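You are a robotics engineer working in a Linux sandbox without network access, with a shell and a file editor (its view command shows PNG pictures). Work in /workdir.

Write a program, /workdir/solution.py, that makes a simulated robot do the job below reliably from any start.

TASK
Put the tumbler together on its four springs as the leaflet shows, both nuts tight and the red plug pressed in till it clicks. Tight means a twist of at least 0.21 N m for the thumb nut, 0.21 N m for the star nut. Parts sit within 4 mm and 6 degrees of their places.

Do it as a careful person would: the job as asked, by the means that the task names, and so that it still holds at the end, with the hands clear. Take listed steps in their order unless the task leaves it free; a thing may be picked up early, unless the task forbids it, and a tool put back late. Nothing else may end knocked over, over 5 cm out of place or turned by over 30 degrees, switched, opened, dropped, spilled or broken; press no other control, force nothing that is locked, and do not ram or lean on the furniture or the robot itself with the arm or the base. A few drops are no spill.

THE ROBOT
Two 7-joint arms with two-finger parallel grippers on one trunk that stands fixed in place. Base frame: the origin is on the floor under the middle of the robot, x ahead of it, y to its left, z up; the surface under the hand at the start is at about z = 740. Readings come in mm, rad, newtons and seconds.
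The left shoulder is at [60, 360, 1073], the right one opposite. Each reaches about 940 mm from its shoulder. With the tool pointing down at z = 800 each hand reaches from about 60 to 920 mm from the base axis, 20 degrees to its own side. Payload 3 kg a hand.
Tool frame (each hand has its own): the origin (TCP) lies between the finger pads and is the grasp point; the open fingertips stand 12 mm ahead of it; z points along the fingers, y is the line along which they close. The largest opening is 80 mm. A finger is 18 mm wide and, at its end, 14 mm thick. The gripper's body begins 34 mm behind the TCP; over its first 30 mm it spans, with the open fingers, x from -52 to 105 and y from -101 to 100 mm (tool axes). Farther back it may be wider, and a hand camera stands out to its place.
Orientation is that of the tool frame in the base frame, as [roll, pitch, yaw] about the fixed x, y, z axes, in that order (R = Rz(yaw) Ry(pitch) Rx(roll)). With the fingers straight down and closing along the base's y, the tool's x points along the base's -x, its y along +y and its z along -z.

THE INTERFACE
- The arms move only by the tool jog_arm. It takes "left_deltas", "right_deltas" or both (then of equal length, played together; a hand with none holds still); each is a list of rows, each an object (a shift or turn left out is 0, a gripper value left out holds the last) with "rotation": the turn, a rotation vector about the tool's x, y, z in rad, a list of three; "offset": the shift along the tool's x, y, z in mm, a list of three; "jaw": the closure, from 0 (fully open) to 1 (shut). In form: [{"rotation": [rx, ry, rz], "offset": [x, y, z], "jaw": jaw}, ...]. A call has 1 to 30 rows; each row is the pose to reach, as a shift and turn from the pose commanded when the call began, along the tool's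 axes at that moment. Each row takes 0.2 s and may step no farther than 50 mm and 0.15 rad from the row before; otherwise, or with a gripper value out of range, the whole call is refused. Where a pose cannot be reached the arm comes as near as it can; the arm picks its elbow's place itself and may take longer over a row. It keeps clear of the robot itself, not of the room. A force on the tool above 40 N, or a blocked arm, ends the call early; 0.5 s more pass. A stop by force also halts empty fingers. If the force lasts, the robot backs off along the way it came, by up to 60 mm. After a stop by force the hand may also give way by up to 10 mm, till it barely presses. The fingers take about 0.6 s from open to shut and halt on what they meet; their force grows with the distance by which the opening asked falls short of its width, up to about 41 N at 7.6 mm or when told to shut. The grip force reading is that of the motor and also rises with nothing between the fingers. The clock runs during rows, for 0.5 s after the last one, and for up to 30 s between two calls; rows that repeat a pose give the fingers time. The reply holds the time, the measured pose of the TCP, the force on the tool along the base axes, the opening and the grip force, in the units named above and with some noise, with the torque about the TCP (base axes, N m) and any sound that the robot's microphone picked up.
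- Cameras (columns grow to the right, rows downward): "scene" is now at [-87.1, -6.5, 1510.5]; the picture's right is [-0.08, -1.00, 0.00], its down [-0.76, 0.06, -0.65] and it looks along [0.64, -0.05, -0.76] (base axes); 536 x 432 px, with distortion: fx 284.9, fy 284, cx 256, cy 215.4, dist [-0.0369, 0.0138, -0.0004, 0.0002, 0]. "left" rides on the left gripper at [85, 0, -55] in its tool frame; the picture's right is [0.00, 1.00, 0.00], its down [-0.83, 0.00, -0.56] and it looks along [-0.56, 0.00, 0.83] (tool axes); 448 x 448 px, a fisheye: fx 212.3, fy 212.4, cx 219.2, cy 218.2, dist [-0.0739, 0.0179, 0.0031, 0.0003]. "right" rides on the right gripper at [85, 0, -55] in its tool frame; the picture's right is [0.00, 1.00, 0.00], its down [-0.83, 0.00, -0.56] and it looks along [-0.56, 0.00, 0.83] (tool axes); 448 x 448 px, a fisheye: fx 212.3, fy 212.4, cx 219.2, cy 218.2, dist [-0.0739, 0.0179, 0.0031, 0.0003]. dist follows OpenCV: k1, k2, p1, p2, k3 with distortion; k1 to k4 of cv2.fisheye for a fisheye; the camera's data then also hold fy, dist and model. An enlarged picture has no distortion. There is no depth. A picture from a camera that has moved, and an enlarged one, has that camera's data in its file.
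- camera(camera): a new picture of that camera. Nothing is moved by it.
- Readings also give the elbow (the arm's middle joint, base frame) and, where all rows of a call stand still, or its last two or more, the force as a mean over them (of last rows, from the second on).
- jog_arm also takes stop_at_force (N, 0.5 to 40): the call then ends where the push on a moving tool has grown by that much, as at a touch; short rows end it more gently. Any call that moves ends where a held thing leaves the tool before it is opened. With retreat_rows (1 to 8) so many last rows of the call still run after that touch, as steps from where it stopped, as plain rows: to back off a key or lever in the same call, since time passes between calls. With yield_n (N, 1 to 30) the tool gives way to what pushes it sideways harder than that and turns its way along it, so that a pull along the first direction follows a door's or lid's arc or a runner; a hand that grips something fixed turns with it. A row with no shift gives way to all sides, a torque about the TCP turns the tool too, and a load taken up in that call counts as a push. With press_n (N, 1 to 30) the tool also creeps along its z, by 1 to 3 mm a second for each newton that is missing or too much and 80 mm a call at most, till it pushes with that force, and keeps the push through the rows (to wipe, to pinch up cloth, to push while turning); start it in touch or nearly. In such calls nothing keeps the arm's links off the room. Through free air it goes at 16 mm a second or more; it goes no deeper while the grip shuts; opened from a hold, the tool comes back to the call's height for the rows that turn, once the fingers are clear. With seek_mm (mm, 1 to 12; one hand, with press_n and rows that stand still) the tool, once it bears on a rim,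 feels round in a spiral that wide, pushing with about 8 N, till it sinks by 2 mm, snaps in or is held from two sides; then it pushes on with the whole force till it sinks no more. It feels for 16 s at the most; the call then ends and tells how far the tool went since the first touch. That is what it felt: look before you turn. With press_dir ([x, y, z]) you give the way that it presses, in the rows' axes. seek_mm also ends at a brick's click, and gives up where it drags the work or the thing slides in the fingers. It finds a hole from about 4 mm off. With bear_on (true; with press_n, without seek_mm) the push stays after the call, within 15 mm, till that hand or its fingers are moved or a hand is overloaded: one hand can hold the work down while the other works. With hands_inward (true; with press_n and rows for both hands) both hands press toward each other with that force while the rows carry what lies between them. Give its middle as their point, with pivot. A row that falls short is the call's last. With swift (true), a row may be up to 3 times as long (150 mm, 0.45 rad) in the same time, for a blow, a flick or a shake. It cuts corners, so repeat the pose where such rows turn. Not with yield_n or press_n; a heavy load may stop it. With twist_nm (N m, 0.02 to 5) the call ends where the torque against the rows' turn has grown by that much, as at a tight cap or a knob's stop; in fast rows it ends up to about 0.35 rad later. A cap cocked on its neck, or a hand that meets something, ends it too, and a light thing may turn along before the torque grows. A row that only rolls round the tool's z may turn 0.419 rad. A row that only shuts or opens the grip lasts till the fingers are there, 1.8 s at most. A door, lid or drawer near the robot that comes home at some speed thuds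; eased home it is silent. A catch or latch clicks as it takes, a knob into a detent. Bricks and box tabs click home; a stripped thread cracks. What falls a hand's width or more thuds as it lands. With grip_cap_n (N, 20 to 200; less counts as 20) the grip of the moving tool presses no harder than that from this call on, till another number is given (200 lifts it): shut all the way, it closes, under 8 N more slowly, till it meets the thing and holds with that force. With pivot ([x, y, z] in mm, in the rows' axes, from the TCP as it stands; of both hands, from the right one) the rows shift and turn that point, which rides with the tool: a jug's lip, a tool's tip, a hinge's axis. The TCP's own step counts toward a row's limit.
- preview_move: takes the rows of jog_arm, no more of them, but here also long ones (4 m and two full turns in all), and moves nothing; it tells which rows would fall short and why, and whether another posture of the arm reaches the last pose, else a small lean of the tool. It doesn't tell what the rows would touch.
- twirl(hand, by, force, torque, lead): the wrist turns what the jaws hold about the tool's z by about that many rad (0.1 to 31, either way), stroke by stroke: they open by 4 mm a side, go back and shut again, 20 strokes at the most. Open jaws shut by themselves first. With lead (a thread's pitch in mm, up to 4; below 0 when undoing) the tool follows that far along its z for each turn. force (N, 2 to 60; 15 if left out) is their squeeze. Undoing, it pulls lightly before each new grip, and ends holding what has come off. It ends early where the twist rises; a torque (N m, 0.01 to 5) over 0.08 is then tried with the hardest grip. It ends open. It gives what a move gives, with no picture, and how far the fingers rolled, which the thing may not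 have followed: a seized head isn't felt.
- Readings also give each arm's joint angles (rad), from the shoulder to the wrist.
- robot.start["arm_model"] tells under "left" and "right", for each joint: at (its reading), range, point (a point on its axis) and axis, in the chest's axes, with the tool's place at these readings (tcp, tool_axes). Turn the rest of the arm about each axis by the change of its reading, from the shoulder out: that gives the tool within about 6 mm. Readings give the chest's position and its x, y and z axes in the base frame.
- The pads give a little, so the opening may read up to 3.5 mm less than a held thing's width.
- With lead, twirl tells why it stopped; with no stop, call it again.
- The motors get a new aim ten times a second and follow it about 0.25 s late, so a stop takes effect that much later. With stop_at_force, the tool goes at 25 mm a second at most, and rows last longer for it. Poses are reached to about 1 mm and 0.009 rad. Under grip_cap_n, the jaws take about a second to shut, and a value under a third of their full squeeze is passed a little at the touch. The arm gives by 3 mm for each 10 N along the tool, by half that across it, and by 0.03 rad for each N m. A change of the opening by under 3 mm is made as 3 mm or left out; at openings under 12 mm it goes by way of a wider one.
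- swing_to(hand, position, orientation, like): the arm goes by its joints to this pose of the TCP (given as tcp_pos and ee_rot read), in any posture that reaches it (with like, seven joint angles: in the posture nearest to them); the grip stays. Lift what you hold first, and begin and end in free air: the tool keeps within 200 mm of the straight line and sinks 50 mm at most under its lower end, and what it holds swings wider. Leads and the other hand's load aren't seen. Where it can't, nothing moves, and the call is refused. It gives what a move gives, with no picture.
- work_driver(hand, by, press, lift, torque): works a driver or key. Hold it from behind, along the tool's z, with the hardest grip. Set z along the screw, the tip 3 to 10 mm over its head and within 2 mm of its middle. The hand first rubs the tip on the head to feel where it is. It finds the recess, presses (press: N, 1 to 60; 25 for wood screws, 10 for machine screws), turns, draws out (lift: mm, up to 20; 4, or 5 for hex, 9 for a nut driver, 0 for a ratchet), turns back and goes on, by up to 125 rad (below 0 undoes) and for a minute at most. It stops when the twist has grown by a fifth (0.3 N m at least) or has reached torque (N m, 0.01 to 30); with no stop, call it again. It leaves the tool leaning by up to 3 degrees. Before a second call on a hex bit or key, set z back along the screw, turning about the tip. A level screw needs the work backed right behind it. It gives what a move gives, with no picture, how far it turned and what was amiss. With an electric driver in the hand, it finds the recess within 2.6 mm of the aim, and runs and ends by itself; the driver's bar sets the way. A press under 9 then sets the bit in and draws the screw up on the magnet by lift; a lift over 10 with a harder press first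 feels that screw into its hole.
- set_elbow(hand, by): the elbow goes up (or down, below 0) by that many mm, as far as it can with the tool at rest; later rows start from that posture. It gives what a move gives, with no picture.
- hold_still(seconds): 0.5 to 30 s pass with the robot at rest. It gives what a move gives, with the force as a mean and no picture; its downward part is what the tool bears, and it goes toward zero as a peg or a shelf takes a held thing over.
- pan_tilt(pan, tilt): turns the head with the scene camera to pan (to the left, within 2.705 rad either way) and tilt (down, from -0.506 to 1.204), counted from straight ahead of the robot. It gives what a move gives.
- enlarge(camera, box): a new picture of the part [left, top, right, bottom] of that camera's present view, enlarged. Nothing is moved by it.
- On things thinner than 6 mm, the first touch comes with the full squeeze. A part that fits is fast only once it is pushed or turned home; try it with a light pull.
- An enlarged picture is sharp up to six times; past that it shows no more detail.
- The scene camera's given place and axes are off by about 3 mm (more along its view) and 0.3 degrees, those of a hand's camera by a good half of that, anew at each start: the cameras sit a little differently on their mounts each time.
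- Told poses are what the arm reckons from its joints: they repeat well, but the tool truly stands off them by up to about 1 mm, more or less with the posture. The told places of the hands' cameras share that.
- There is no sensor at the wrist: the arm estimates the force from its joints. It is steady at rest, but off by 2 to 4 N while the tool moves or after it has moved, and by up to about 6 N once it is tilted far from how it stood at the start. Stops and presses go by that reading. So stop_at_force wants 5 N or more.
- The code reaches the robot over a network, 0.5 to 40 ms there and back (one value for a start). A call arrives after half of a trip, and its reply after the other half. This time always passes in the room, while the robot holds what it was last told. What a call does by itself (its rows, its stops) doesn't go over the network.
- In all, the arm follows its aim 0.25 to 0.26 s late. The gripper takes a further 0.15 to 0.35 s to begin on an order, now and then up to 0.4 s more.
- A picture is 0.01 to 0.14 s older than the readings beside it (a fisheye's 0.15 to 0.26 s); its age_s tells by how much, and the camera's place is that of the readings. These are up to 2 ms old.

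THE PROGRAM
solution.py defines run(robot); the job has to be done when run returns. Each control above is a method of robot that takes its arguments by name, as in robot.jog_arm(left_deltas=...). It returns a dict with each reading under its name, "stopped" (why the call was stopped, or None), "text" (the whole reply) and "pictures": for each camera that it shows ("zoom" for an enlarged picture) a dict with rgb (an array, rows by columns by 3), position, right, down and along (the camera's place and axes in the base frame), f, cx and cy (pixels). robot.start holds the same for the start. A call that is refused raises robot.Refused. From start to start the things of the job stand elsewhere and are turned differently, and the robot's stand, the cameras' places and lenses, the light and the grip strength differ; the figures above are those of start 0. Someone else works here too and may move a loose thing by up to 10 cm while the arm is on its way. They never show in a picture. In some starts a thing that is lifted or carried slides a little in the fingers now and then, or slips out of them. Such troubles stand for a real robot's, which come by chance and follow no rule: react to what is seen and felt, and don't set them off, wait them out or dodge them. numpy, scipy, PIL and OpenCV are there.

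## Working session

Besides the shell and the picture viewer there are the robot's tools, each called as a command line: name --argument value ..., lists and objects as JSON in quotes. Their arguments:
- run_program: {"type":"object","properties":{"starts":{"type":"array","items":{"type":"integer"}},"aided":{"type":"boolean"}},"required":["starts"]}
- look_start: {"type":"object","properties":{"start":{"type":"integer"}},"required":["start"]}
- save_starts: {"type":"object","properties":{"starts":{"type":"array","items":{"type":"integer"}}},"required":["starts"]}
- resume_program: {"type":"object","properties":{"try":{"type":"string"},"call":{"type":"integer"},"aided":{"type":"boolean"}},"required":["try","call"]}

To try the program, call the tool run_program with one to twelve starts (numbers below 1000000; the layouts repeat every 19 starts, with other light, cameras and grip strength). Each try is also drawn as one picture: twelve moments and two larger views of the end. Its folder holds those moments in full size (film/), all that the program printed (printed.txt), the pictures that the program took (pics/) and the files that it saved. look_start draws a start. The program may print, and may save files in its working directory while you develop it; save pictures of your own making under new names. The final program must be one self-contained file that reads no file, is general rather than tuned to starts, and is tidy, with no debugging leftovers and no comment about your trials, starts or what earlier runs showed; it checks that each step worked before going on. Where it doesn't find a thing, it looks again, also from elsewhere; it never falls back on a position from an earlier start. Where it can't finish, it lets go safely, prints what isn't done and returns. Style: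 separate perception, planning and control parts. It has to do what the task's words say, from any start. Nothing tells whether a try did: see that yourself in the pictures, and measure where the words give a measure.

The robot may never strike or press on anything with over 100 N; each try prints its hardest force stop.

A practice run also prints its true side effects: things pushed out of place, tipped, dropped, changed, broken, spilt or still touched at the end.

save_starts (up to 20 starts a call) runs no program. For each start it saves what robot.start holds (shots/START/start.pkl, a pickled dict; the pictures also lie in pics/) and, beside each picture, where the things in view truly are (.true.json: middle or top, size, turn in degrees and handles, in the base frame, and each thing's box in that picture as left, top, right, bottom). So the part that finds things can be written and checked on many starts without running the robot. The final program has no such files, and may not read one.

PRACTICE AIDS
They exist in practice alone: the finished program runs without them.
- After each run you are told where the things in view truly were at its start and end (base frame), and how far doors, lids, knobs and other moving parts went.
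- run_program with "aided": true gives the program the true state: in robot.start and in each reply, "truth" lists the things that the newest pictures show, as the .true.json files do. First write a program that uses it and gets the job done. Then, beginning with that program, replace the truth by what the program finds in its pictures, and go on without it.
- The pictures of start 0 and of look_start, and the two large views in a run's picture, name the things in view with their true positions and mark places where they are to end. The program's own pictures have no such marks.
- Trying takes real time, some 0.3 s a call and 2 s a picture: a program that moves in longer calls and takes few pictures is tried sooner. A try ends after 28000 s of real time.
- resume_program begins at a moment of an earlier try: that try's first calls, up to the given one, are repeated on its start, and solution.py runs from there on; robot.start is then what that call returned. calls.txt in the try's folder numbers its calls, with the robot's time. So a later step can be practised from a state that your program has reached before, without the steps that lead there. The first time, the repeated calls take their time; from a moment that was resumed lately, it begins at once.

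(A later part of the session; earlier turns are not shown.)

```bash
cd /workdir; cat src/c_planning.py src/d_control.py
```

```text
# ---------------------------------------------------------------------------------------------
# Planning
# ---------------------------------------------------------------------------------------------

SIDES = {"left": 1, "right": -1}
SHOULDERS = {side: np.array([60.0, 360.0 * sign, 1073.0]) for side, sign in SIDES.items()}
FULL_STRETCH = 714.0             # from the shoulder to the middle of the wrist
WRIST_RANGE = (-3.648, 2.077)    # of the last joint
MARGINS = (4, 8, 14, 24)
YAWS = np.radians(np.arange(-300, 300, 5.0))
UPRIGHT = ((0.0, 0.0),)
LEANS = tuple((roll, pitch) for roll in np.radians([0, -6, 6])
              for pitch in np.radians([0, -8, 8, -16, 16, -23, 24, 32, 40]))


def wrist_of(side, poses):
    up = axes_of(poses)[..., 2]
    flange = poses[..., :3] + 207 * up
    back = SHOULDERS[side] - flange
    back -= up * np.sum(back * up, -1, keepdims=True)
    return flange + 88 * back / np.linalg.norm(back, axis=-1, keepdims=True)


def stretch(side, poses):
    return np.linalg.norm(wrist_of(side, poses) - SHOULDERS[side], axis=-1)


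def bearing(side, poses):
    return np.arctan2(poses[..., 1] - SHOULDERS[side][1], poses[..., 0] - SHOULDERS[side][0])


def yaw_with(side, pose, wrist_angle):
    """The hand's yaw at this place and angle of the last joint."""
    return bearing(side, pose) + SIDES[side] * wrist_angle


def wrist_allows(side, poses):
    angle = SIDES[side] * (poses[..., 5] - bearing(side, poses))
    slack = 0.2 + np.abs(poses[..., 3:5]).sum(-1)
    return (angle > WRIST_RANGE[0] + slack) & (angle < WRIST_RANGE[1] - slack)


def within_reach(side, pose):
    """The pose, drawn toward the shoulder as far as the arm's length demands."""
    pose = pose.copy()
    for _ in range(3):
        pose[:2] -= max(0.0, stretch(side, pose) - FULL_STRETCH) * heading(bearing(side, pose))
    return pose


def box_shell(low, high, step=9.0):
    """Points on the sides and the bottom of a box."""
    points = np.array(list(itertools.product(*(np.linspace(a, b, int(np.ceil((b - a) / step)) + 1)
                                               for a, b in zip(low, high)))))
    return points[np.isclose(points, low).any(1) | np.isclose(points, high)[:, :2].any(1)]


HAND_BODY = np.vstack([box_shell((-32, -101, 34), (32, 101, 155)), box_shell((32, -20, 42), (52, 20, 100)),
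                       box_shell((-105, -22, 35), (-32, 22, 100)),
                       *(ring(50, z)(None)[0] for z in range(100, 240, 15))])


def hand_points(opening, load=None):
    """The hand's hull in its own frame, with that of the part that it holds."""
    inner = opening / 2
    finger = np.vstack([box_shell((-9, inner, -12), (9, inner + 14, 5), 5),
                        box_shell((-12, inner, 5), (12, inner + 22, 34), 6)])
    hull = [HAND_BODY, finger, finger * [1, -1, 1]]
    if load is not None:
        hull += [place(load.pose, circle(pose_at(), share * load.part.radius)) for share in (0.1, 0.55, 1.0)]
    return np.vstack(hull)


def forearm_points(side, poses):
    """The underside of the wrist and forearm. The elbow stands higher than this takes it to."""
    wrist = wrist_of(side, poses)
    along = SHOULDERS[side] - wrist
    along /= np.linalg.norm(along, axis=-1, keepdims=True)
    across = np.cross(along, [0, 0, 1])
    offsets = np.array(list(itertools.product(np.arange(-60, 300, 30), np.arange(-75, 76, 30))))
    return wrist[:, None] + offsets[:, :1] * along[:, None] + offsets[:, 1:] * across[:, None] - [0, 0, 45]


class Relief:
    """The tops of everything that a hand must stay clear of."""

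    def __init__(self, table, clutter, things):
        self.table = table
        self.tops = np.where(clutter > 0, table + clutter, 0).astype(np.float32)
        for thing in things:
            distance = distances_from(thing.pose)
            for radius, top in thing.part.bulk:
                np.maximum(self.tops, thing.pose[2] + top, out=self.tops, where=distance <= radius)
        self.grown = {margin: min(margin, 16) + cv2.dilate(
            self.tops, cv2.getStructuringElement(cv2.MORPH_ELLIPSE, (int(2 * margin / CELL) + 1,) * 2))
            for margin in MARGINS}

    def headroom(self, points, margin):
        return (points[..., 2] - self.grown[margin][cells_of(points)]).min(-1)

    def lift_needed(self, side, poses, hull):
        """How far each pose has to be raised for the hand and the arm to be well clear."""
        points = hull @ np.swapaxes(axes_of(poses), 1, 2) + poses[:, None, :3]
        room = np.minimum(self.headroom(points, MARGINS[-1]), self.headroom(forearm_points(side, poses), MARGINS[-1]))
        return np.maximum(0, -np.minimum(room, points[..., 2].min(-1) - self.table - 20))

    def clearance(self, side, poses, hull):
        """The widest of the margins that each pose keeps, or 0. It holds all the way up from there."""
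        points = hull @ np.swapaxes(axes_of(poses), 1, 2) + poses[:, None, :3]
        kept = np.max([margin * (self.headroom(points, margin) >= 0) for margin in MARGINS[:-1]], 0)
        return kept * ((points[:, :len(HAND_BODY), 2].min(-1) > self.table + 6)
                       & (self.headroom(forearm_points(side, poses), MARGINS[-1]) >= 0))


class World:
    """What is known of the table: the loose parts, the tumbler so far and the height of all else."""

    def __init__(self, table):
        self.table = table
        self.clutter = np.full(GRID.shape[:2], TALLEST, np.float32)
        self.loose = []
        self.base = None
        self.fitted = []         # in the base's frame

    def on_base(self, thing):
        return Thing(thing.part, compose(self.base, thing.pose))

    def relief(self, without=None, finished=False):
        """With finished, the tumbler counts with the height that it will have."""
        things = [thing for thing in self.loose if thing is not without]
        if self.base is not None:
            planned = [Thing(part, pose_at(z=part.seat)) for part in (PLATE, LID, STAR_NUT) if finished]
            things += [self.on_base(thing) for thing in [Thing(BASE, pose_at()), *self.fitted, *planned]]
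        return Relief(self.table, self.clutter, things)


def opening_for(part):
    return part.grip_width + (14 if part.grip_width > 10 else 20)


def cruise_height(relief, side, start, goal, hull):
    """The lowest height at which the hand can go straight from above the start to above the goal."""
    z = max(start[2], goal[2])
    count = 2 + int(max(apart(start, goal) / 15, np.abs(goal - start)[3:].max() / 0.12))
    return z + relief.lift_needed(side, np.linspace(at_height(start, z), at_height(goal, z), count), hull).max()


def plan_view(relief, side, now, target, distance, hull, mount):
    """A pose from which the hand's camera looks down on the target, as steeply as can be."""
    poses, costs = [], []
    for short in (0, 30, 70, 120):
        eye = target[:3] + np.r_[-short * heading(bearing(side, target)), distance]
        poses += [np.r_[eye - place(pose_at(yaw=yaw), mount.origin), 0, 0, yaw] for yaw in YAWS[::2]]
        costs += [short / 8] * len(YAWS[::2])
    poses = np.array(poses)
    lifts = relief.lift_needed(side, poses, hull)
    poses[:, 2] += lifts
    costs += lifts / 25 + 0.4 * np.abs(poses[:, 5] - now[5]) + np.maximum(0, stretch(side, poses) - 680) / 25
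    costs[~wrist_allows(side, poses) | (stretch(side, poses) > FULL_STRETCH - 4)] = np.inf
    if np.isinf(costs.min()):
        raise Failure(f"the {side} hand cannot get a view of a part")
    return poses[costs.argmin()]


def plan_grasp(relief, side, thing, yaw, leans, goal=None):
    """The (cost, pose) of the best grasp, near this yaw; the pose is None if there is none.

    With a goal, the wrist must also be able to turn the part to it.
    """
    part, poses = thing.part, []
    for roll, pitch in leans:
        lowest_tip = 12 * np.cos(pitch) + 9 * abs(np.sin(pitch)) + (opening_for(part) / 2 + 14) * abs(np.sin(roll))
        z = thing.pose[2] + max(part.grip_z - 10 * abs(pitch), lowest_tip + 1.2)
        poses += [pose_at(*(thing.pose[:2] + aside * heading(a + np.pi / 2)), z, roll, pitch, a)
                  for a in YAWS for aside in {part.grip_aside, -part.grip_aside}]
    poses = np.array(poses)
    usable = wrist_allows(side, poses) & (stretch(side, poses) < FULL_STRETCH - (10 if leans == UPRIGHT else 0))
    if goal is not None:
        landings = poses + (goal - thing.pose)
        landings[:, 5] = nearest_angle(landings[:, 5], yaw_with(side, goal, np.mean(WRIST_RANGE)))
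        usable &= wrist_allows(side, landings - pose_at(yaw=0.1)) & wrist_allows(side, landings + pose_at(yaw=0.1))
    poses = poses[usable]
    if not len(poses):
        return np.inf, None
    clearance = relief.clearance(side, poses, hand_points(opening_for(part)))
    costs = (16 / np.maximum(clearance, 1) + 8 * np.abs(poses[:, 3]) + 2 * np.abs(poses[:, 4])
             + stretch(side, poses) / 300 + np.maximum(0, stretch(side, poses) - 690) / 10
             + 0.15 * np.abs(poses[:, 5] - yaw))
    costs[clearance == 0] = np.inf
    return (costs.min(), poses[costs.argmin()]) if clearance.any() else (np.inf, None)


def hand_poses(load, target):
    """The poses of the hand that bring its load to the target, in all the turns that fit there."""
    period = load.part.period if load.part is LID else np.pi / 2 if load.part is PLATE else np.radians(10)
    turns = period * np.arange(-np.ceil(9 / period), np.ceil(9 / period) + 1)
    return np.array([compose(target + pose_at(yaw=turn), invert(load.pose)) for turn in turns])


def plan_mounting(side, now, load, target, across=None):
    """The hand's pose with its load at the target. With across, the jaws close across that direction."""
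    poses = hand_poses(load, target)
    costs = 0.3 * np.abs(poses[:, 5] - now[5]) + np.maximum(0, stretch(side, poses) - 620) / 30
    if across is not None:
        costs += 10 * np.abs(np.sin(poses[:, 5] - across))
    costs[~wrist_allows(side, poses) | (stretch(side, poses) > FULL_STRETCH)] = np.inf
    if np.isinf(costs.min()):
        raise Mishap(f"the {side} hand cannot turn the {load.part.name} to its place")
    return poses[costs.argmin()]


def plan_parking(world, side, now, load, takers):
    """The hand's pose for putting its load on a free spot, where one of the takers can grasp it upright."""
    relief, later = world.relief(), world.relief(finished=True)
    room = CELL * ndimage.distance_transform_edt(later.tops == 0)[::10, ::10]
    spots = GRID[::10, ::10][(room > load.part.radius + 45) & (GRID[::10, ::10, 0] > 360)]
    hull = hand_points(opening_for(load.part), load)
    for spot in sorted(spots, key=lambda spot: apart(spot, now) + 0.5 * apart(spot, world.base)):
        target = pose_at(*spot, world.table)
        near = [taker for taker in takers if stretch(taker, raised(target, 20)) < 670]
        if not near or apart(spot, world.base) < 160 + load.part.radius:
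            continue
        poses = hand_poses(load, target)
        poses = poses[wrist_allows(side, poses) & (stretch(side, poses) < 690)]
        poses = poses[relief.clearance(side, poses, hull) == MARGINS[-2]] if len(poses) else poses
        if len(poses) and any(plan_grasp(later, taker, Thing(load.part, target), 0, UPRIGHT)[0] < 4 for taker in near):
            return poses[np.argmin(np.abs(poses[:, 5] - now[5]))]
    raise Failure(f"there is no free spot for the {load.part.name}")


# ---------------------------------------------------------------------------------------------
# Control
# ---------------------------------------------------------------------------------------------

TOOL_AXES = np.diag([-1.0, 1.0, -1.0])    # of the robot's tool frame, in the hand's frame
WIDEST_OPENING = 80.0


def eased(demand):
    """Shares of a move, one a row, that start and end softly; demand is its length in full rows."""
    for count in itertools.count(1):
        speeds = np.minimum(np.minimum(np.arange(count), np.arange(count)[::-1]) + 1, 3)
        if speeds.max() / speeds.sum() * demand <= 1:
            return np.cumsum(speeds) / speeds.sum()


class Arm:
    """One arm, with its gripper and its camera."""

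    def __init__(self, robot, side):
        self.robot, self.side, self.readings = robot, side, robot.start
        self.aim = self.pose
        self.lens = robot.start["pictures"][side]
        axes = axes_of(self.aim)
        self.mount = Mount((np.array(self.lens["position"]) - self.aim[:3]) @ axes,
                           np.array([self.lens[name] for name in ("right", "down", "along")]) @ axes)
        self.table_tint = None
        self.load = None         # the part in the jaws, with its pose in the hand's frame
        self.first_sight = None  # that pose as the camera saw it at the grasp

    def read(self, name):
        return np.array(self.readings[f"{self.side}_{name}"], float)

    @property
    def pose(self):
        axes = Rotation.from_euler("xyz", self.read("ee_rot")).as_matrix() @ TOOL_AXES
        pose = np.r_[self.read("tcp_pos"), Rotation.from_matrix(axes).as_euler("xyz")]
        pose[5] = nearest_angle(pose[5], yaw_with(self.side, pose, self.read("joint angles")[6]))
        return pose

    @property
    def gap(self):
        return float(self.read("finger_gap"))

    @property
    def hull(self):
        return hand_points(self.gap, self.load)

    def jog(self, rows, **options):
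        self.readings = self.robot.jog_arm(**{f"{self.side}_deltas": rows}, **options)

    def follow(self, path, **options):
        """Goes through the poses, one a row. Tells whether it was stopped."""
        axes = axes_of(self.aim) @ TOOL_AXES
        self.jog([{"offset": ((pose - self.aim)[:3] @ axes).tolist(),
                   "rotation": Rotation.from_matrix(axes.T @ axes_of(pose) @ TOOL_AXES).as_rotvec().tolist()}
                  for pose in path], **options)
        stopped = bool(self.readings["stopped"])
        self.aim = self.pose if stopped or "out of reach" in self.readings["text"] else path[-1]
        if self.load is not None and self.gap < 0.5 * self.load.part.grip_width:
            lost, self.load = self.load, None
            raise Mishap(f"the {lost.part.name} slipped out of the fingers")
        return stopped

    def move(self, goal, step=45.0, **options):
        """Goes straight to the goal by at most step a row. Tells whether it was stopped."""
        start = self.aim
        turn = np.linalg.norm((goal - start)[3:])
        demand = max(np.linalg.norm((goal - start)[:3]) / step, turn / 0.13)
        ends = np.linspace(start, goal, 1 + int(np.ceil(max(demand / 27, turn / 2.9, 1))))
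        for begin, end in zip(ends, ends[1:]):
            path = [within_reach(self.side, begin + share * (end - begin)) for share in eased(demand / (len(ends) - 1))]
            if self.follow(path, **options):
                return True
        return False

    def go(self, goal):
        """Moves through free air and checks that it arrived."""
        if np.abs((goal - self.aim) * [1, 1, 1, 100, 100, 100]).max() < 0.2:
            return
        for _ in range(2):
            if self.move(goal, 45.0 if self.load is None else 35.0):
                raise Mishap(f"the {self.side} hand met something: {self.readings['stopped']}")
            miss = np.abs(self.pose - within_reach(self.side, goal))
            if miss[:3].max() < 5 and miss[3:].max() < 0.05:
                return
        raise Mishap(f"the {self.side} hand cannot get where it should")

    def travel(self, relief, goal):
        """Goes up, across and down to the goal."""
        z = cruise_height(relief, self.side, self.aim, goal, self.hull)
        for pose in (at_height(self.aim, z), at_height(goal, z), goal):
            self.go(pose)

    def settle(self, goal):
        """Comes down to the goal, always the same way, till the load or TCP stands right above its place."""
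        point = np.zeros(3) if self.load is None else self.load.pose[:3]
        aim = goal.copy()
        for _ in range(3):
            self.go(aim + pose_at(-2, -2, 10))
            self.follow([aim + pose_at(-1, -1, 5), aim, aim])
            miss = (place(self.pose, point) - place(goal, point))[:2]
            if np.linalg.norm(miss) < 0.3:
                break
            aim = aim - pose_at(*miss)

    def lower(self, z, step=2.5, force=6.0):
        """Feels its way down to z and gives the height reached. A second try sorts out a false touch."""
        goal = at_height(self.aim, z)
        for _ in range(3):
            before = self.pose[2]
            if not self.move(goal, step, stop_at_force=force) or self.pose[2] < z + 2.5 or before - self.pose[2] < 1:
                break
        return self.pose[2]

    def open(self, gap):
        self.load = None
        self.jog([{"jaw": float(np.clip(1 - gap / WIDEST_OPENING, 0, 1))}])

    def squeeze(self, force):
        self.jog([{"jaw": 1.0}], grip_cap_n=force)

    def twirl(self, by, torque):
        """Turns the nut between the jaws. Gives the turn and whether the twist ended it."""
        self.readings = self.robot.twirl(hand=self.side, by=by, force=15, torque=torque)
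        self.aim = self.pose
        return abs(self.readings.get("fingers rolled", 0.0)), bool(self.readings["stopped"])

    def rest(self):
        self.readings = self.robot.hold_still(seconds=0.5)

    def look_round(self):
        self.rest()
        return View(self.robot.camera(camera=self.side)["pictures"][self.side], self.pose, self.mount)

    def look_at(self, centre, radius):
        """An enlarged view of what lies within the radius of this point."""
        self.rest()
        whole = View(self.lens, self.pose, self.mount)
        middle = np.array([self.lens["cx"], self.lens["cy"]])
        pixel = whole.project(centre[:3])
        half = np.clip(radius * whole.scale(centre[:3]), 38, 125)
        while np.linalg.norm(np.abs(pixel - middle) + half) > 205:
            pixel = middle + 0.95 * (pixel - middle)
        box = np.round(np.r_[pixel - half, pixel + half]).astype(int).tolist()
        return View(self.robot.enlarge(camera=self.side, box=box)["pictures"]["zoom"], self.pose, self.mount)
```

```bash
cd /workdir; cat src/e_job.py; cat dev/debug.py dev/build.py
```

```text
# ---------------------------------------------------------------------------------------------
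# The job
# ---------------------------------------------------------------------------------------------

NOMINAL_TABLE = 740.0
HOVER = 100.0            # above a grasp
PLAIN = 0.33             # the least score of a part that is really there
SURVEY_SHIFTS = ((0, 0), (-50, 90), (-50, -90))
SEARCH = [np.zeros(2)] + [reach * heading(k * np.pi / 3 + reach) for reach in (1.3, 2.6) for k in (0, 3, 1, 4, 2, 5)]
NUT_TURNS = 6.0
WRENCH_HEIGHT = {THUMB_NUT: 21.7, STAR_NUT: 22.0}    # of the TCP above the nut's seat, clear of the rod's tip
TIGHT = 0.36             # N m; the springs start to tip at about 0.5


class Job:
    def __init__(self, robot):
        self.arms = [Arm(robot, side) for side in SIDES]
        self.world = World(NOMINAL_TABLE)
        self.refuted = []
        self.survey_views = []
        self.to_do = list(KIT[1:])

    def run(self):
        self.retry("find the base", self.measure_base, first_survey=True)
        for part in dict.fromkeys(self.to_do):
            self.retry(f"bring the {part.name} within reach", lambda: self.bring_near(part))
        while self.to_do:
            self.retry(f"fit the {self.to_do[0].name}", self.fit_next)

    def retry(self, aim, step, first_survey=False):
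        for attempt in range(6):
            try:
                if attempt or first_survey:
                    self.empty_hands()
                    self.survey(SURVEY_SHIFTS[attempt // 2])
                return step()
            except Mishap as mishap:
                print(f"While trying to {aim}: {mishap}.")
        raise Failure(f"could not {aim}")

    # Sharing the room between the arms

    def park(self, arm):
        spot = pose_at(380, 520 * SIDES[arm.side], self.world.table + 360)
        if apart(arm.aim, spot) > 1:
            arm.travel(self.world.relief(), spot + pose_at(yaw=np.clip(arm.aim[5], -1.2, 1.2)))

    def other(self, arm):
        return self.arms[1 - self.arms.index(arm)]

    def send(self, arm, goal):
        self.park(self.other(arm))
        arm.travel(self.world.relief(), goal)

    def fitters(self):
        """The arms that reach the top of the tumbler."""
        return [arm for arm in self.arms if stretch(arm.side, pose_at(*self.world.base[:2], self.world.table + 270)) < 700]

    def empty_hands(self):
        for arm in self.arms:
            if arm.load is not None:
                self.put_aside(arm)

    # Looking

    def survey(self, shift=(0, 0)):
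        """Maps the table from four places and finds the parts that are still loose."""
        world, views = self.world, []
        for arm in self.arms:
            arm.go(at_height(arm.aim, max(arm.aim[2], world.table + 330)))
            arm.open(WIDEST_OPENING)
        for arm in self.arms:
            sign = SIDES[arm.side]
            for x, yaw in ((480, 0), (730, -sign * np.pi)):
                self.send(arm, pose_at(x + shift[0], 190 * sign - 40 + shift[1], world.table + 330, yaw=yaw))
                views.append(arm.look_round())
            arm.table_tint = table_tint(views[-2], world.table)
        tints = [table_tint(view, world.table) for view in views]
        self.survey_views = views, tints
        heights = carve(views, tints, world.table)
        spots = footprints(heights)
        cover = [thing for thing in [Thing(BASE, pose_at()), *world.fitted] if thing.part.radius > 40][-1]
        wanted = [(cover.part, world.table + cover.pose[2])] + [(part, world.table) for part in self.to_do]
        tumbler, *loose = identify(views, tints, spots, wanted, self.refuted)
        if tumbler is not None and world.base is None:
            world.base = tumbler.pose
        elif tumbler is not None and apart(tumbler.pose, world.base) > 4:
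            world.base[:2] = tumbler.pose[:2]
        if world.base is None:
            raise Mishap("the base is not to be seen")
        world.loose = [thing for thing in loose if thing is not None]
        for thing in [Thing(BASE, world.base), *world.loose]:
            erase(heights, thing)
        world.clutter = heights

    def look_down_on(self, arm, centre, radius):
        """A view from straight above, in which a round part shows without bias."""
        self.send(arm, plan_view(self.world.relief(), arm.side, arm.aim, centre, max(115, 1.9 * radius), arm.hull,
                                 arm.mount))
        return arm.look_at(centre, radius)

    def measure_base(self):
        """Finds the table's height by touch, calibrates both cameras on the pegs and reads the label."""
        world = self.world
        nearest, farther = sorted(self.arms, key=lambda arm: stretch(arm.side, pose_at(*world.base[:3])))
        top = world.table + BASE.bulk[0][1]
        view = self.look_down_on(nearest, raised(world.base, BASE.height), 90)
        world.base, score = locate([view], BASE, world.base, 15)
        if score < PLAIN:
            world.base = None
            raise Mishap("the base is not where it was seen")
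        nearest.squeeze(20)
        self.send(nearest, pose_at(*world.base[:2], top + 45, yaw=nearest.aim[5]))
        touch = nearest.lower(top, step=1.5) - 12
        nearest.go(at_height(nearest.aim, top + 45))
        if touch < top - 10:
            raise Mishap("the base is not under the hand")
        world.table = world.base[2] = touch - BASE.bulk[0][1]
        for arm in (nearest, farther):
            self.calibrate(arm)
        self.survey()
        world.base[5] = filler_side(*self.survey_views, world.base)

    def calibrate(self, arm):
        world, views = self.world, []
        arm.open(WIDEST_OPENING)
        wrist_angles = np.linspace(WRIST_RANGE[0] + 0.45, WRIST_RANGE[1] - 0.45, 4)
        for height, angles in ((205, wrist_angles[::-1]), (115, wrist_angles)):
            for angle in angles:
                pose = pose_at(*world.base[:2], world.table + height, yaw=yaw_with(arm.side, world.base, angle))
                pose[:2] -= max(0, stretch(arm.side, pose) - 690) * heading(bearing(arm.side, pose))
                self.send(arm, pose)
                views.append(arm.look_at(raised(world.base, PEG_TOP), 62))
        solved = calibrate(views, world.base)
        if solved is None:
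            world.base = None
            raise Mishap(f"the {arm.side} camera does not see the pegs")
        arm.mount, world.base = solved

    # Picking up and putting aside

    def seen(self, part):
        things = [thing for thing in self.world.loose if thing.part is part]
        if not things:
            raise Mishap(f"the {part.name} is not to be seen")
        return things

    def best_grasp(self, arms, thing, leans, finished=False):
        """The (cost, pose, arm) of the best grasp with one of the arms."""
        relief = self.world.relief(without=thing, finished=finished)
        goal = self.world.base if thing.part is LID and leans == UPRIGHT else None
        return min(((*plan_grasp(relief, arm.side, thing, arm.aim[5], leans, goal), arm) for arm in arms),
                   key=lambda grasp: grasp[0])

    def bring_near(self, part):
        """Moves such of these parts as no hand could take upright once the tumbler has grown."""
        late = KIT.index(part) > KIT.index(BOWL)
        for thing in self.seen(part):
            if self.best_grasp(self.fitters(), thing, UPRIGHT, finished=late)[0] > (5.5 if late else 1e9):
                self.shift(thing)

    def shift(self, thing):
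        _, grasp, arm = self.best_grasp(self.arms, thing, LEANS)
        if grasp is None:
            raise Mishap(f"no hand can get at the {thing.part.name}")
        self.pick(arm, thing, LEANS)
        return self.put_aside(arm)

    def fetch(self, part):
        """Takes the part with an arm that can fit it, and gives that arm."""
        thing = min(self.seen(part), key=lambda thing: apart(thing.pose, self.world.base))
        _, grasp, arm = self.best_grasp(self.fitters(), thing, UPRIGHT)
        if grasp is None:
            thing = self.shift(thing)
            _, grasp, arm = self.best_grasp(self.fitters(), thing, UPRIGHT)
        self.pick(arm, thing, UPRIGHT)
        return arm

    def pick(self, arm, thing, leans):
        part = thing.part
        arm.open(opening_for(part))
        view = self.look_down_on(arm, raised(thing.pose, part.bulk[0][1]), part.radius + 18)
        thing.pose, score = locate([view], part, thing.pose, 10)
        if score < PLAIN:
            raise Mishap(f"the {part.name} is not where it was seen")
        grasp = self.best_grasp([arm], thing, leans)[1]
        if grasp is None:
            raise Mishap(f"the {arm.side} hand cannot get at the {part.name}")
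        self.send(arm, raised(grasp, HOVER))
        view = arm.look_at(raised(thing.pose, part.bulk[0][1]), part.radius + 18)
        again, score = locate([view], part, thing.pose, 10)
        if score < PLAIN or apart(again, thing.pose) > 4:
            raise Mishap(f"the {part.name} has been moved")
        if tint_error(view, part, again, arm.table_tint) > 1.6:
            self.refuted.append(thing)
            raise Mishap(f"what looked like the {part.name} has another colour")
        if arm.lower(grasp[2] + 14, step=5, force=8) < grasp[2] + 17:
            arm.settle(raised(grasp, 4))
            arm.lower(grasp[2], force=8)
        blocked = arm.pose[2] > grasp[2] + 2
        if not blocked:
            arm.squeeze(part.squeeze)
        if blocked or not -4.5 < arm.gap - part.grip_width < 2.5:
            arm.open(opening_for(part))
            arm.go(raised(grasp, HOVER))
            raise Mishap(f"the fingers missed the {part.name}")
        self.world.loose.remove(thing)
        arm.load = Thing(part, compose(invert(arm.pose), thing.pose))
        arm.load.pose[1] = compose(invert(grasp), thing.pose)[1]     # the jaws have centred it
        arm.first_sight = self.sight_load(arm, arm.load.pose)
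        arm.go(raised(arm.aim, 25))

    def sight_load(self, arm, guess):
        """The pose of the load in the hand's frame, as the hand's camera sees it."""
        part = arm.load.part
        view = arm.look_at(compose(arm.pose, raised(arm.load.pose, part.bulk[0][1])), part.radius + 12)
        return fit([View(view.picture, pose_at(), arm.mount)], part.edges, guess, pose_at(3, 0, 3, pitch=0.1))[0]

    def check_load(self, arm):
        """Allows for a slide of the load in the fingers."""
        sight = self.sight_load(arm, arm.first_sight)
        slide = sight - arm.first_sight

    def put_aside(self, arm):
        load = arm.load
        goal = plan_parking(self.world, arm.side, arm.aim, load, [fitter.side for fitter in self.fitters()])
        self.send(arm, raised(goal, 25))
        self.check_load(arm)
        arm.lower(goal[2] - 1)
        thing = Thing(load.part, pose_at(*place(arm.pose, load.pose[:3])[:2], self.world.table,
                                         yaw=arm.pose[5] + load.pose[5]))
        self.let_go(arm)
        self.world.loose.append(thing)
        return thing

    def let_go(self, arm):
        arm.open(max(arm.gap + 12, 24) if arm.load is not None else arm.gap)
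        arm.go(raised(arm.aim, HOVER))

    # Fitting

    def fit_next(self):
        part = self.to_do[0]
        steps = {SPRING: self.fit_spring, PLATE: self.fit_plate, THUMB_NUT: self.fit_nut, STAR_NUT: self.fit_nut,
                 PLUG: self.fit_plug}
        arm = self.fetch(part)
        seat = steps.get(part, self.fit_on_rod)(arm)
        self.confirm(arm, Thing(part, seat))
        self.world.fitted.append(Thing(part, compose(invert(self.world.base), seat)))
        self.to_do.pop(0)

    def confirm(self, arm, thing):
        """Checks by a slanting view, in which a wrong height shows too, that the part sits in its place."""
        part = thing.part
        view = arm.look_at(raised(thing.pose, part.bulk[0][1]), part.radius + 15)
        pose, score = locate([view], part, thing.pose, 6)
        if score < PLAIN - 0.1 or apart(pose, thing.pose) > 4:
            raise Mishap(f"the {part.name} does not sit in its place")

    def aim_at(self, arm, edges, pose, z, name):
        """The true pose of a peg, rod or hole whose rim is z above the given pose."""
        view = self.look_down_on(arm, raised(pose, z), 20)
        pose, score = fit([view], edges, pose, pose_at(6, 6), coarse=0.5)
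        if score < PLAIN:
            raise Mishap(f"the {name} is not where it was")
        return pose

    def insert(self, arm, seat, meets, ends, play=2.0, across=None):
        """Lowers the load over its seat, from where its foot meets the rim to where it ends."""
        self.check_load(arm)
        hand = plan_mounting(arm.side, arm.aim, arm.load, seat, across)
        above_foot = hand[2] - seat[2]
        self.send(arm, at_height(hand, max(arm.aim[2], meets + above_foot + 25)))
        for shift in SEARCH:
            arm.settle(at_height(hand + pose_at(*shift), meets + above_foot + 4))
            if arm.lower(ends + above_foot - 1) < ends + above_foot + play:
                return
            arm.go(at_height(arm.aim, meets + above_foot + 14))
            self.check_load(arm)
            hand = plan_mounting(arm.side, arm.aim, arm.load, seat, across)
            above_foot = hand[2] - seat[2]
        raise Mishap(f"the {arm.load.part.name} does not go on")

    def fit_spring(self, arm):
        world = self.world
        peg = compose(world.base, pose_at(*PEGS[len(world.fitted)]))
        seat = raised(self.aim_at(arm, PEG_EDGES, peg, PEG_TOP, "peg"), SPRING.seat)
        self.insert(arm, seat, world.table + PEG_TOP, seat[2])
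        self.let_go(arm)
        return seat

    def fit_plate(self, arm):
        world = self.world
        self.find_plate_pegs(arm)
        short = -40 * heading(arm.aim[5])
        view = self.look_down_on(arm, world.base + pose_at(*short, SPRING.seat), 110)
        base, score = fit([view], BASE.edges[:1], world.base, pose_at(6, 6))
        if score < PLAIN - 0.1 or apart(base, world.base) > 2:
            raise Mishap("the base is not where it was")
        seat = raised(world.base, PLATE.seat)
        self.insert(arm, seat, world.table + SPRING.seat + SPRING.height, seat[2])
        self.let_go(arm)
        return seat

    def find_plate_pegs(self, arm):
        """The pegs are under the plate, so the other hand looks at it from below."""
        world, watcher, sign = self.world, self.other(arm), SIDES[arm.side]
        shown = pose_at(540, 60 * sign, world.table + 340, yaw=-sign * np.pi / 2)
        self.send(arm, shown)
        watcher.open(WIDEST_OPENING)
        spot = pose_at(540, -74 * sign, world.table + 190, pitch=np.radians(-50), yaw=sign * np.pi / 2)
        spot[2] += world.relief().lift_needed(watcher.side, spot[None], watcher.hull)[0]
        aside = spot - pose_at(y=170 * sign)
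        watcher.travel(world.relief(), aside)
        watcher.travel(world.relief(), spot)
        turns = []
        for turn in (0.0, 0.35, 0.7):
            arm.go(shown + pose_at(yaw=sign * turn))
            plate = compose(arm.pose, arm.load.pose)
            view = watcher.look_at(plate, 70)
            plate = fit([view], PLATE_UNDERSIDE[:1], plate, pose_at(4, 4, 4))[0]
            plate = fit([view], PLATE_UNDERSIDE[1:], plate, pose_at(yaw=np.pi / 4))[0]
            turns.append(nearest_angle(plate[5] - arm.pose[5], turns[0] if turns else 0.0, np.pi / 2))
        watcher.travel(world.relief(), aside)
        self.park(watcher)
        if np.median(np.abs(turns - np.median(turns))) > 0.025:
            raise Mishap("the plate's pegs cannot be made out")
        arm.load.pose[5] = np.median(turns)

    def over_rod(self, arm):
        """Finds the rod. Gives the load's seat and the height of the rod's tip."""
        world = self.world
        plate = self.aim_at(arm, ROD_EDGES, raised(world.base, PLATE.seat), ROD_TOP, "rod")
        return at_height(plate, world.table + arm.load.part.seat), plate[2] + ROD_TOP

    def fit_on_rod(self, arm):
        """Lowers the part as far as the palm clears the rod; it slides the rest of the way."""
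        seat, tip = self.over_rod(arm)
        part = arm.load.part
        lowest = max(seat[2], tip - 31.5 + arm.load.pose[2])
        self.insert(arm, seat, tip - (25 if part is BOWL else 0) * 0, lowest)
        self.let_go(arm)
        return seat

    def fit_nut(self, arm):
        seat, tip = self.over_rod(arm)
        nut = arm.load.part
        self.insert(arm, seat, tip, seat[2] + 4, play=5)
        arm.open(nut.grip_width + 10)
        arm.go(at_height(arm.aim, seat[2] + WRENCH_HEIGHT[nut]))
        turned = 0.0
        while turned < 2 * np.pi * (NUT_TURNS + 4):
            rolled, resisted = arm.twirl(np.clip(2 * np.pi * (NUT_TURNS + 0.3) - turned, 4, 20), 0.25)
            turned += max(rolled, 1.0)
            if (resisted or turned > 2 * np.pi * NUT_TURNS) and self.tighten(arm, nut, seat):
                arm.go(raised(arm.aim, HOVER))
                return seat
        arm.go(raised(arm.aim, HOVER))
        raise Failure(f"the {nut.name} does not get tight")

    def tighten(self, arm, nut, seat):
        """Turns in small steps with the hardest grip, and tells whether the twist reached TIGHT.

        Each move leaves another error in the twist's reading, so readings are averaged.
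        """
        def nudge():
            arm.follow([arm.aim - pose_at(yaw=0.02)] * 2)
            return arm.read("torque")[2], arm.read("force")[2]

        arm.open(nut.grip_width + 14)
        arm.go(pose_at(*seat[:2], seat[2] + WRENCH_HEIGHT[nut], yaw=arm.aim[5] if wrist_allows(
            arm.side, arm.aim - pose_at(yaw=1.2)) else arm.aim[5] + 1.3))
        idle = np.mean([nudge() for _ in range(8)], 0)
        arm.squeeze(200)
        felt, tight = [], False
        while not tight and len(felt) < 40:
            felt.append(nudge() - idle)
            twist, lift = np.mean(felt[-5:], 0)[0], np.mean(felt[-2:], 0)[1]
            tight = len(felt) >= 4 and (twist > TIGHT or twist > 0.7 * TIGHT and lift > 3)
        arm.follow([arm.aim + pose_at(yaw=0.04)] * 2)
        arm.open(nut.grip_width + 14)
        return tight

    def fit_plug(self, arm):
        world = self.world
        lid = world.on_base(next(thing for thing in world.fitted if thing.part is LID)).pose
        hole = self.aim_at(arm, FILLER_EDGES, compose(lid, pose_at(*FILLER)), 9.5, "filler hole")
        seat = at_height(hole, world.table + PLUG.seat)
        self.insert(arm, seat, seat[2] + 6, seat[2] + 1, across=lid[5])
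        touch, idle = arm.aim, arm.read("force")[2]
        clicked = "snap" in str(arm.readings.get("heard"))
        while not clicked and arm.read("force")[2] - idle < 32 and touch[2] - arm.aim[2] < 16:
            stopped = arm.follow([raised(arm.aim, -1.2)] * 2)
            clicked = any(sound in str(arm.readings.get("heard")) for sound in ("snap", "click"))
            if stopped:
                break
        arm.move(touch, step=4)
        if not clicked:
            arm.go(raised(touch, 40))
            raise Mishap("the plug does not click")
        self.let_go(arm)
        return seat

    def finish(self):
        """Puts down what the hands still hold and takes them clear."""
        try:
            self.empty_hands()
            for arm in self.arms:
                self.park(arm)
        except (Failure, Mishap) as trouble:
            print(f"The hands could not be cleared: {trouble}.")


def run(robot):
    job = Job(robot)
    try:
        job.run()
    except (Failure, robot.Refused) as trouble:
        print(f"Stopped: {trouble}. Not fitted: {', '.join(part.name for part in job.to_do)}.")
    else:
        print("The tumbler is put together.")
    job.finish()
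# ======================= development only =======================
import pickle, sys, time, traceback
np.set_printoptions(precision=2, suppress=True, linewidth=220)
STOP_AFTER = 0
NAMES = {'tumbler base': 'base', 'coil spring': 'spring', 'shaker plate': 'plate', 'tumbler bowl': 'bowl', 'tumbler lid': 'lid', 'filler plug': 'plug'}
class Dbg:
    n = 0; truth = []; recs = []; log = None; t0 = time.time(); tiles = []; job = None; last = None; surveys = []
def L(*a):
    print(f'#{Dbg.n}', *a, file=Dbg.log, flush=True)
def caller(skip=('fit', 'locate', 'fit_', 'call', 'jog', 'follow', 'move', 'go', 'travel', 'rest', 'w', '<listcomp>', 'locate_')):
    f = sys._getframe(2); out = []
    while f and len(out) < 3:
        if f.f_code.co_name not in skip: out.append(f.f_code.co_name)
        f = f.f_back
    return out
class Proxy:
    def __init__(s, robot): s.robot = robot; s.start = robot.start; s.Refused = robot.Refused
    def __getattr__(s, name):
        def call(**k):
            r = getattr(s.robot, name)(**k); Dbg.n += 1
            if 'truth' in r and name in ('camera', 'enlarge'):
                Dbg.truth = [dict(t, name=NAMES.get(t['name'], t['name'])) for t in r['truth'] if 'centre' in t]
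            if name in ('jog_arm', 'twirl'):
                h = k.get('hand') or ('left' if 'left_deltas' in k else 'right'); Dbg.last = r
                keys = ('clock', 'left_', 'right_', 'chest', 'head', 'left joints', 'right joints', 'stops so far')
                ex = ' | '.join(l for l in r['text'].split('\n') if l and not l.startswith(keys)).replace("the force on the tool changed by as much as was asked; the commanded pose now lies on the row's line, as far along as the tool got", "TOUCH")
                L('  .', '<'.join(caller()), h[0], f"t={r['clock']:.0f}", r[h + '_tcp_pos'], np.array(r[h + '_ee_rot']), 'q7', r[h + '_joint angles'][6], 'F', r[h + '_force'], 'Tz', r[h + '_torque'][2], 'gap', r[h + '_finger_gap'], ex)
                if 'out of reach' in ex or 'short' in ex: L('SHORT', ex[:200])
            return r
        return call
def ename(edges):
    for k, v in globals().items():
        if isinstance(v, Part) and any(e in v.edges for e in edges): return k
        if k.endswith(('_EDGES', '_UNDERSIDE')) and any(e in v for e in edges): return k
def overlay(view, edges, pose, text, size=300):
    im = view.picture['rgb']; k = size / im.shape[0]
    im = cv2.resize(im, None, fx=k, fy=k, interpolation=cv2.INTER_AREA).copy()
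    for u in (view.project(trace(edges, pose, view.origin)[0]) + .5) * k - .5:
        if abs(u).max() < 1e4: cv2.circle(im, (int(u[0] * 8), int(u[1] * 8)), 5, (0, 255, 0), -1, cv2.LINE_AA, 3)
    cv2.putText(im, text, (2, 12), 0, .42, (255, 255, 0), 1, cv2.LINE_AA)
    return im[:size, :size]
_fit = fit
def fit(views, edges, guess, span, *a, **k):
    pose, score = _fit(views, edges, guess, span, *a, **k)
    v = views[0]; c = caller()
    if v.picture.get('model') != 'fisheye' and c[0] != 'calibrate':
        n = ename(edges); part = globals()[n]; tr = ''
        if isinstance(part, Part):
            w = pose if v.hand.any() else compose(next(a for a in Dbg.job.arms if a.load).pose, pose)
            T = [t for t in Dbg.truth if t['name'] == part.name]
            if T:
                t = min(T, key=lambda t: apart(t['centre'], w)); mid = place(w, [0, 0, part.height / 2])
                tr = f"err {mid - t['centre']} yaw {np.degrees(w[5]):.0f}/{t['yaw']:.0f} tilt {t['tilt']}"
        L('FIT', n, '<'.join(c), pose, 'd', pose - guess, f's={score:.2f}', tr)
        Dbg.recs.append(dict(n=Dbg.n, name=n, by=c, pic=v.picture, hand=v.hand, mount=(v.mount.origin, v.mount.axes), guess=np.array(guess), span=span, pose=pose.copy(), score=score, truth=Dbg.truth))
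        tile = overlay(v, edges, pose, f'{Dbg.n} {n} {c[0]} {score:.2f}')
        if Dbg.tiles and Dbg.tiles[-1][0] == Dbg.n: Dbg.tiles.pop()
        Dbg.tiles.append((Dbg.n, tile))
    return pose, score
def wrap(cls, name, after=None):
    f = getattr(cls, name)
    def w(self, *a, **k):
        L('>>', name, *[x.name if isinstance(x, Part) else x.side if isinstance(x, Arm) else (x.part.name, x.pose) if isinstance(x, Thing) else '' for x in a], f'real {time.time() - Dbg.t0:.0f}')
        try: r = f(self, *a, **k)
        except Mishap as m: L('MISHAP', name, m); raise
        if after: after(self, r, *a)
        return r
    setattr(cls, name, w)
def after_survey(job, r, *a):
    w = job.world; L('base', w.base, 'table', w.table, [(t.part.name, *np.round(t.pose[:2]).astype(int).tolist()) for t in w.loose])
    Dbg.surveys.append(dict(views=[(v.picture, v.hand, v.mount.origin, v.mount.axes) for v in job.survey_views[0]], table=w.table, base=w.base.copy(), clutter=w.clutter, loose=[(t.part.name, t.pose.copy()) for t in w.loose], n=Dbg.n))
class Enough(Exception): pass
def after_fit(job, r):
    L('STATE', ' '.join(f"{t['name']}:{t['centre']}/{t['yaw']:.0f}/{t['tilt']}" for t in Dbg.truth if t['centre'][2] > 775 and apart(t['centre'], job.world.base) < 70))
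    if len(job.world.fitted) >= STOP_AFTER: raise Enough
wrap(Job, 'survey', after_survey); wrap(Job, 'fit_next', after_fit)
wrap(Job, 'calibrate', lambda job, r, arm: L('mount', arm.mount.origin, 'base', job.world.base, 'table', job.world.table))
for _n in ('pick', 'put_aside', 'insert', 'tighten', 'shift'): wrap(Job, _n)
def after_base(job, r):
    L('BASE', job.world.base, np.degrees(job.world.base[5]), [(t['centre'], t['yaw']) for t in Dbg.truth if t['name'] == 'base'])
    if STOP_AFTER == 0: raise Enough
wrap(Job, 'measure_base', after_base)
_init = Job.__init__
def _i(self, robot): _init(self, robot); Dbg.job = self
Job.__init__ = _i
_run = run
def run(robot):
    Dbg.log = open('log.txt', 'w'); Dbg.t0 = time.time()
    try: _run(Proxy(robot))
    except Enough: print('enough')
    except Exception: L(traceback.format_exc()); print(traceback.format_exc()[-700:])
    print(f'calls {Dbg.n} real {time.time() - Dbg.t0:.0f} fitted {len(Dbg.job.world.fitted)}')
    pickle.dump(dict(recs=Dbg.recs, surveys=Dbg.surveys), open('dbg.pkl', 'wb'))
    T = [t for _, t in Dbg.tiles]
    for i in range(0, len(T), 24):
        t = T[i:i + 24]; t += [np.zeros_like(t[0])] * (-len(t) % 6)
        cv2.imwrite(f'fits{i // 24}.jpg', np.vstack([np.hstack(t[j:j + 6]) for j in range(0, len(t), 6)])[..., ::-1], [1, 92])
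import glob,sys
src=''.join(open(f).read() for f in sorted(glob.glob('/workdir/src/*.py')))
open('/workdir/dev/sol.py','w').write(src)
if len(sys.argv)>1:
    extra='' if sys.argv[1]=='final' else ''.join('\n\n'+open(f'/workdir/dev/{n}.py').read() for n in sys.argv[1:])
    open('/workdir/solution.py','w').write(src.rstrip('\n')+'\n'+extra)
```

```bash
cd /workdir; for s in 19 20 22 23 24 25; do echo == $s; grep -v '  \. ' runs/018_start$s/log.txt | cut -c1-330; done
```

```text
== 19
#0 >> survey  real 0
#22 base [538.6  -17.74 740.     0.     0.    -0.29] table 740.0 [('spring', 347, -107), ('spring', 641, -326), ('spring', 670, -228), ('spring', 378, 72), ('plate', 709, 66), ('bowl', 555, 164), ('clamp washer', 663, -107), ('thumb nut', 671, -167), ('lid', 558, -219), ('rubber washer', 730, -87), ('star nut', 769, -335), ('plu
#22 >> measure_base real 49
#26 FIT BASE measure_base<retry<run [540.3  -16.46 740.     0.     0.    -0.29] d [1.7  1.28 0.   0.   0.   0.  ] s=0.59 err [ 1.3  -0.46  0.5 ] yaw -17/-107 tilt 0
#26 FIT BASE measure_base<retry<run [540.26 -16.33 740.     0.     0.    -0.29] d [-0.04  0.12  0.    0.    0.    0.  ] s=0.71 err [ 1.26 -0.33  0.5 ] yaw -17/-107 tilt 0
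#33 >> calibrate right real 73
#60 mount [-83.21   0.74  54.52] base [539.25 -16.37 740.9    0.     0.    -0.29] table 740.9
#60 >> calibrate left real 121
#88 mount [-85.14  -0.13  55.31] base [538.83 -16.18 740.9    0.     0.    -0.29] table 740.9
#88 >> survey real 168
#108 base [538.83 -16.18 740.9    0.     0.    -0.29] table 740.9 [('spring', 378, 71), ('spring', 346, -107), ('spring', 639, -326), ('spring', 669, -226), ('plate', 709, 67), ('bowl', 555, 164), ('clamp washer', 663, -107), ('thumb nut', 671, -167), ('lid', 558, -218), ('rubber washer', 730, -85), ('star nut', 767, -334), ('pl
#108 BASE [538.83 -16.18 740.9    0.     0.    -1.86] -106.69064979795967 [([539.0, -16.0, 776.0], -107.0)]
== 20
#0 >> survey  real 0
#23 base [625.46 -14.57 740.     0.     0.     0.09] table 740.0 [('spring', 723, -299), ('spring', 701, -127), ('spring', 752, 11), ('spring', 752, -56), ('plate', 706, 165), ('bowl', 388, 44), ('clamp washer', 596, -141), ('thumb nut', 722, -189), ('lid', 448, -212), ('rubber washer', 895, -273), ('star nut', 631, -246), ('plu
#23 >> measure_base real 44
#27 FIT BASE measure_base<retry<run [628.96 -12.76 740.     0.     0.     0.09] d [3.5  1.81 0.   0.   0.   0.  ] s=0.52 err [-0.04  2.24  0.5 ] yaw 5/5 tilt 0
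#27 FIT BASE measure_base<retry<run [629.71 -12.59 740.     0.     0.     0.11] d [0.75 0.17 0.   0.   0.   0.02] s=0.63 err [0.71 2.41 0.5 ] yaw 6/5 tilt 0
#34 >> calibrate right real 68
#61 mount [-83.59  -0.2   52.6 ] base [628.28 -14.68 739.4    0.     0.     0.11] table 739.4
#61 >> calibrate left real 113
#89 mount [-84.08   0.77  53.87] base [628.4  -15.54 739.4    0.     0.     0.09] table 739.4
#89 >> survey real 159
#109 base [628.4  -15.54 739.4    0.     0.     0.09] table 739.4 [('spring', 723, -299), ('spring', 699, -127), ('spring', 750, 10), ('spring', 750, -64), ('plate', 708, 164), ('bowl', 387, 43), ('clamp washer', 598, -142), ('thumb nut', 722, -188), ('lid', 449, -212), ('rubber washer', 898, -277), ('star nut', 632, -249), ('pl
#109 BASE [628.4  -15.54 739.4    0.     0.     0.09] 5.175379100386262 [([629.0, -15.0, 776.0], 5.0)]
== 22
#0 >> survey  real 0
#22 base [690.52  23.35 740.     0.     0.     0.  ] table 740.0 [('spring', 842, -132), ('spring', 551, 97), ('spring', 765, -336), ('spring', 848, 425), ('plate', 800, 196), ('bowl', 602, 236), ('clamp washer', 789, -84), ('thumb nut', 838, 27), ('lid', 638, -151), ('rubber washer', 835, -180), ('star nut', 764, -213), ('plug'
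#22 >> measure_base real 54
#28 FIT BASE measure_base<retry<run [687.56  23.97 740.     0.     0.     0.  ] d [-2.96  0.62  0.    0.    0.    0.  ] s=0.65 err [-2.44 -1.03  0.5 ] yaw 0/-90 tilt 0
#28 FIT BASE measure_base<retry<run [687.47  24.01 740.     0.     0.     0.  ] d [-0.08  0.04  0.    0.    0.    0.  ] s=0.69 err [-2.53 -0.99  0.5 ] yaw 0/-90 tilt 0
#35 >> calibrate left real 88
#61 mount [-86.39   2.43  55.89] base [690.06  25.42 740.2    0.     0.     0.  ] table 740.2
#61 >> calibrate right real 132
#89 mount [-85.92   0.6   54.77] base [689.66  24.98 740.2    0.     0.     0.  ] table 740.2
#89 >> survey real 179
#112 base [689.66  24.98 740.2    0.     0.     0.  ] table 740.2 [('spring', 842, -134), ('spring', 769, -336), ('spring', 554, 99), ('spring', 853, 78), ('plate', 801, 197), ('bowl', 601, 237), ('clamp washer', 789, -85), ('thumb nut', 836, 25), ('lid', 637, -151), ('rubber washer', 835, -181), ('star nut', 765, -213), ('plug'
#112 BASE [689.66  24.98 740.2    0.     0.    -1.57] -89.95814604979482 [([690.0, 25.0, 776.0], -90.0)]
== 23
#0 >> survey  real 0
#23 base [607.39  -9.45 740.     0.     0.    -0.07] table 740.0 [('spring', 666, -118), ('spring', 761, -33), ('spring', 761, 356), ('spring', 425, -59), ('plate', 714, 150), ('bowl', 488, 178), ('clamp washer', 716, -171), ('thumb nut', 697, -293), ('lid', 581, -248), ('rubber washer', 799, -338), ('star nut', 844, -278), ('pl
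#23 >> measure_base real 52
#27 FIT BASE measure_base<retry<run [610.52  -7.75 740.     0.     0.    -0.07] d [3.13 1.7  0.   0.   0.   0.  ] s=0.49 err [-1.48 -0.75  0.5 ] yaw -4/87 tilt 0
#27 FIT BASE measure_base<retry<run [610.8   -7.71 740.     0.     0.    -0.06] d [0.27 0.04 0.   0.   0.   0.01] s=0.63 err [-1.2  -0.71  0.5 ] yaw -4/87 tilt 0
#34 >> calibrate right real 77
#61 mount [-84.96   0.56  56.83] base [612.4   -8.03 740.2    0.     0.    -0.06] table 740.2
#61 >> calibrate left real 123
#89 mount [-82.14   1.74  53.95] base [611.55  -7.61 740.2    0.     0.    -0.06] table 740.2
#89 >> survey real 170
#109 base [611.55  -7.61 740.2    0.     0.    -0.06] table 740.2 [('spring', 432, -60), ('spring', 761, -34), ('spring', 535, -122), ('spring', 662, -118), ('plate', 715, 150), ('bowl', 491, 179), ('clamp washer', 715, -171), ('thumb nut', 696, -292), ('lid', 581, -249), ('rubber washer', 801, -339), ('star nut', 846, -279), ('
#109 BASE [611.55  -7.61 740.2    0.     0.     1.51] 86.31431793786278 [([612.0, -7.0, 776.0], 87.0)]
== 24
#0 >> survey  real 0
#23 base [676.58  73.1  740.     0.     0.    -0.01] table 740.0 [('spring', 485, 58), ('spring', 845, 14), ('spring', 793, 47), ('spring', 855, 474), ('plate', 804, 227), ('bowl', 656, 265), ('clamp washer', 562, -10), ('thumb nut', 547, 98), ('lid', 594, -131), ('rubber washer', 754, -188), ('star nut', 794, -265), ('plug', 80
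#23 >> measure_base real 45
#29 FIT BASE measure_base<retry<run [678.93  77.06 740.     0.     0.    -0.01] d [2.35 3.96 0.   0.   0.   0.  ] s=0.50 err [-0.07  3.06  0.5 ] yaw -1/-91 tilt 0
#29 FIT BASE measure_base<retry<run [678.89  77.06 740.     0.     0.    -0.02] d [-0.04  0.    0.    0.    0.   -0.01] s=0.60 err [-0.11  3.06  0.5 ] yaw -1/-91 tilt 0
#36 >> calibrate left real 77
#62 mount [-82.33  -0.16  54.  ] base [678.92  73.17 740.4    0.     0.    -0.02] table 740.4
#62 >> calibrate right real 120
#90 mount [-84.58  -1.66  54.46] base [679.34  73.44 740.4    0.     0.    -0.01] table 740.4
#90 >> survey real 165
#113 base [679.34  73.44 740.4    0.     0.    -0.01] table 740.4 [('spring', 463, 177), ('spring', 845, 16), ('spring', 485, 57), ('spring', 853, 474), ('plate', 801, 227), ('bowl', 655, 265), ('clamp washer', 566, -12), ('thumb nut', 549, 95), ('lid', 597, -132), ('rubber washer', 752, -185), ('star nut', 792, -263), ('plug', 
#113 BASE [679.34  73.44 740.4    0.     0.    -1.59] -90.82447148599893 [([679.0, 74.0, 776.0], -91.0)]
== 25
#0 >> survey  real 0
#23 base [575.21  52.05 740.     0.     0.     0.02] table 740.0 [('spring', 445, 152), ('spring', 441, -71), ('spring', 695, -287), ('spring', 730, -135), ('plate', 703, 262), ('bowl', 464, 279), ('clamp washer', 375, 94), ('thumb nut', 759, -74), ('lid', 570, -124), ('rubber washer', 719, -183), ('star nut', 798, -240), ('plug
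#23 >> measure_base real 55
#29 FIT BASE measure_base<retry<run [576.86  52.92 740.     0.     0.     0.02] d [1.64 0.86 0.   0.   0.   0.  ] s=0.67 err [ 0.86 -0.08  0.5 ] yaw 1/-88 tilt 0
#29 FIT BASE measure_base<retry<run [576.86  52.83 740.     0.     0.     0.03] d [ 0.   -0.08  0.    0.    0.    0.01] s=0.71 err [ 0.86 -0.17  0.5 ] yaw 2/-88 tilt 0
#36 >> calibrate left real 86
#62 mount [-85.25  -0.04  54.69] base [576.21  52.92 740.3    0.     0.     0.03] table 740.3
#62 >> calibrate right real 130
#90 mount [-85.23   1.37  53.44] base [576.17  52.79 740.3    0.     0.     0.03] table 740.3
#90 >> survey real 177
#113 base [576.17  52.79 740.3    0.     0.     0.03] table 740.3 [('spring', 446, 153), ('spring', 728, -135), ('spring', 442, -68), ('spring', 693, -287), ('plate', 703, 262), ('bowl', 463, 279), ('clamp washer', 377, 95), ('thumb nut', 759, -75), ('lid', 570, -123), ('rubber washer', 718, -185), ('star nut', 796, -241), ('plu
#113 BASE [576.17  52.79 740.3    0.     0.    -1.54] -88.5153713117515 [([576.0, 53.0, 776.0], -88.0)]
```

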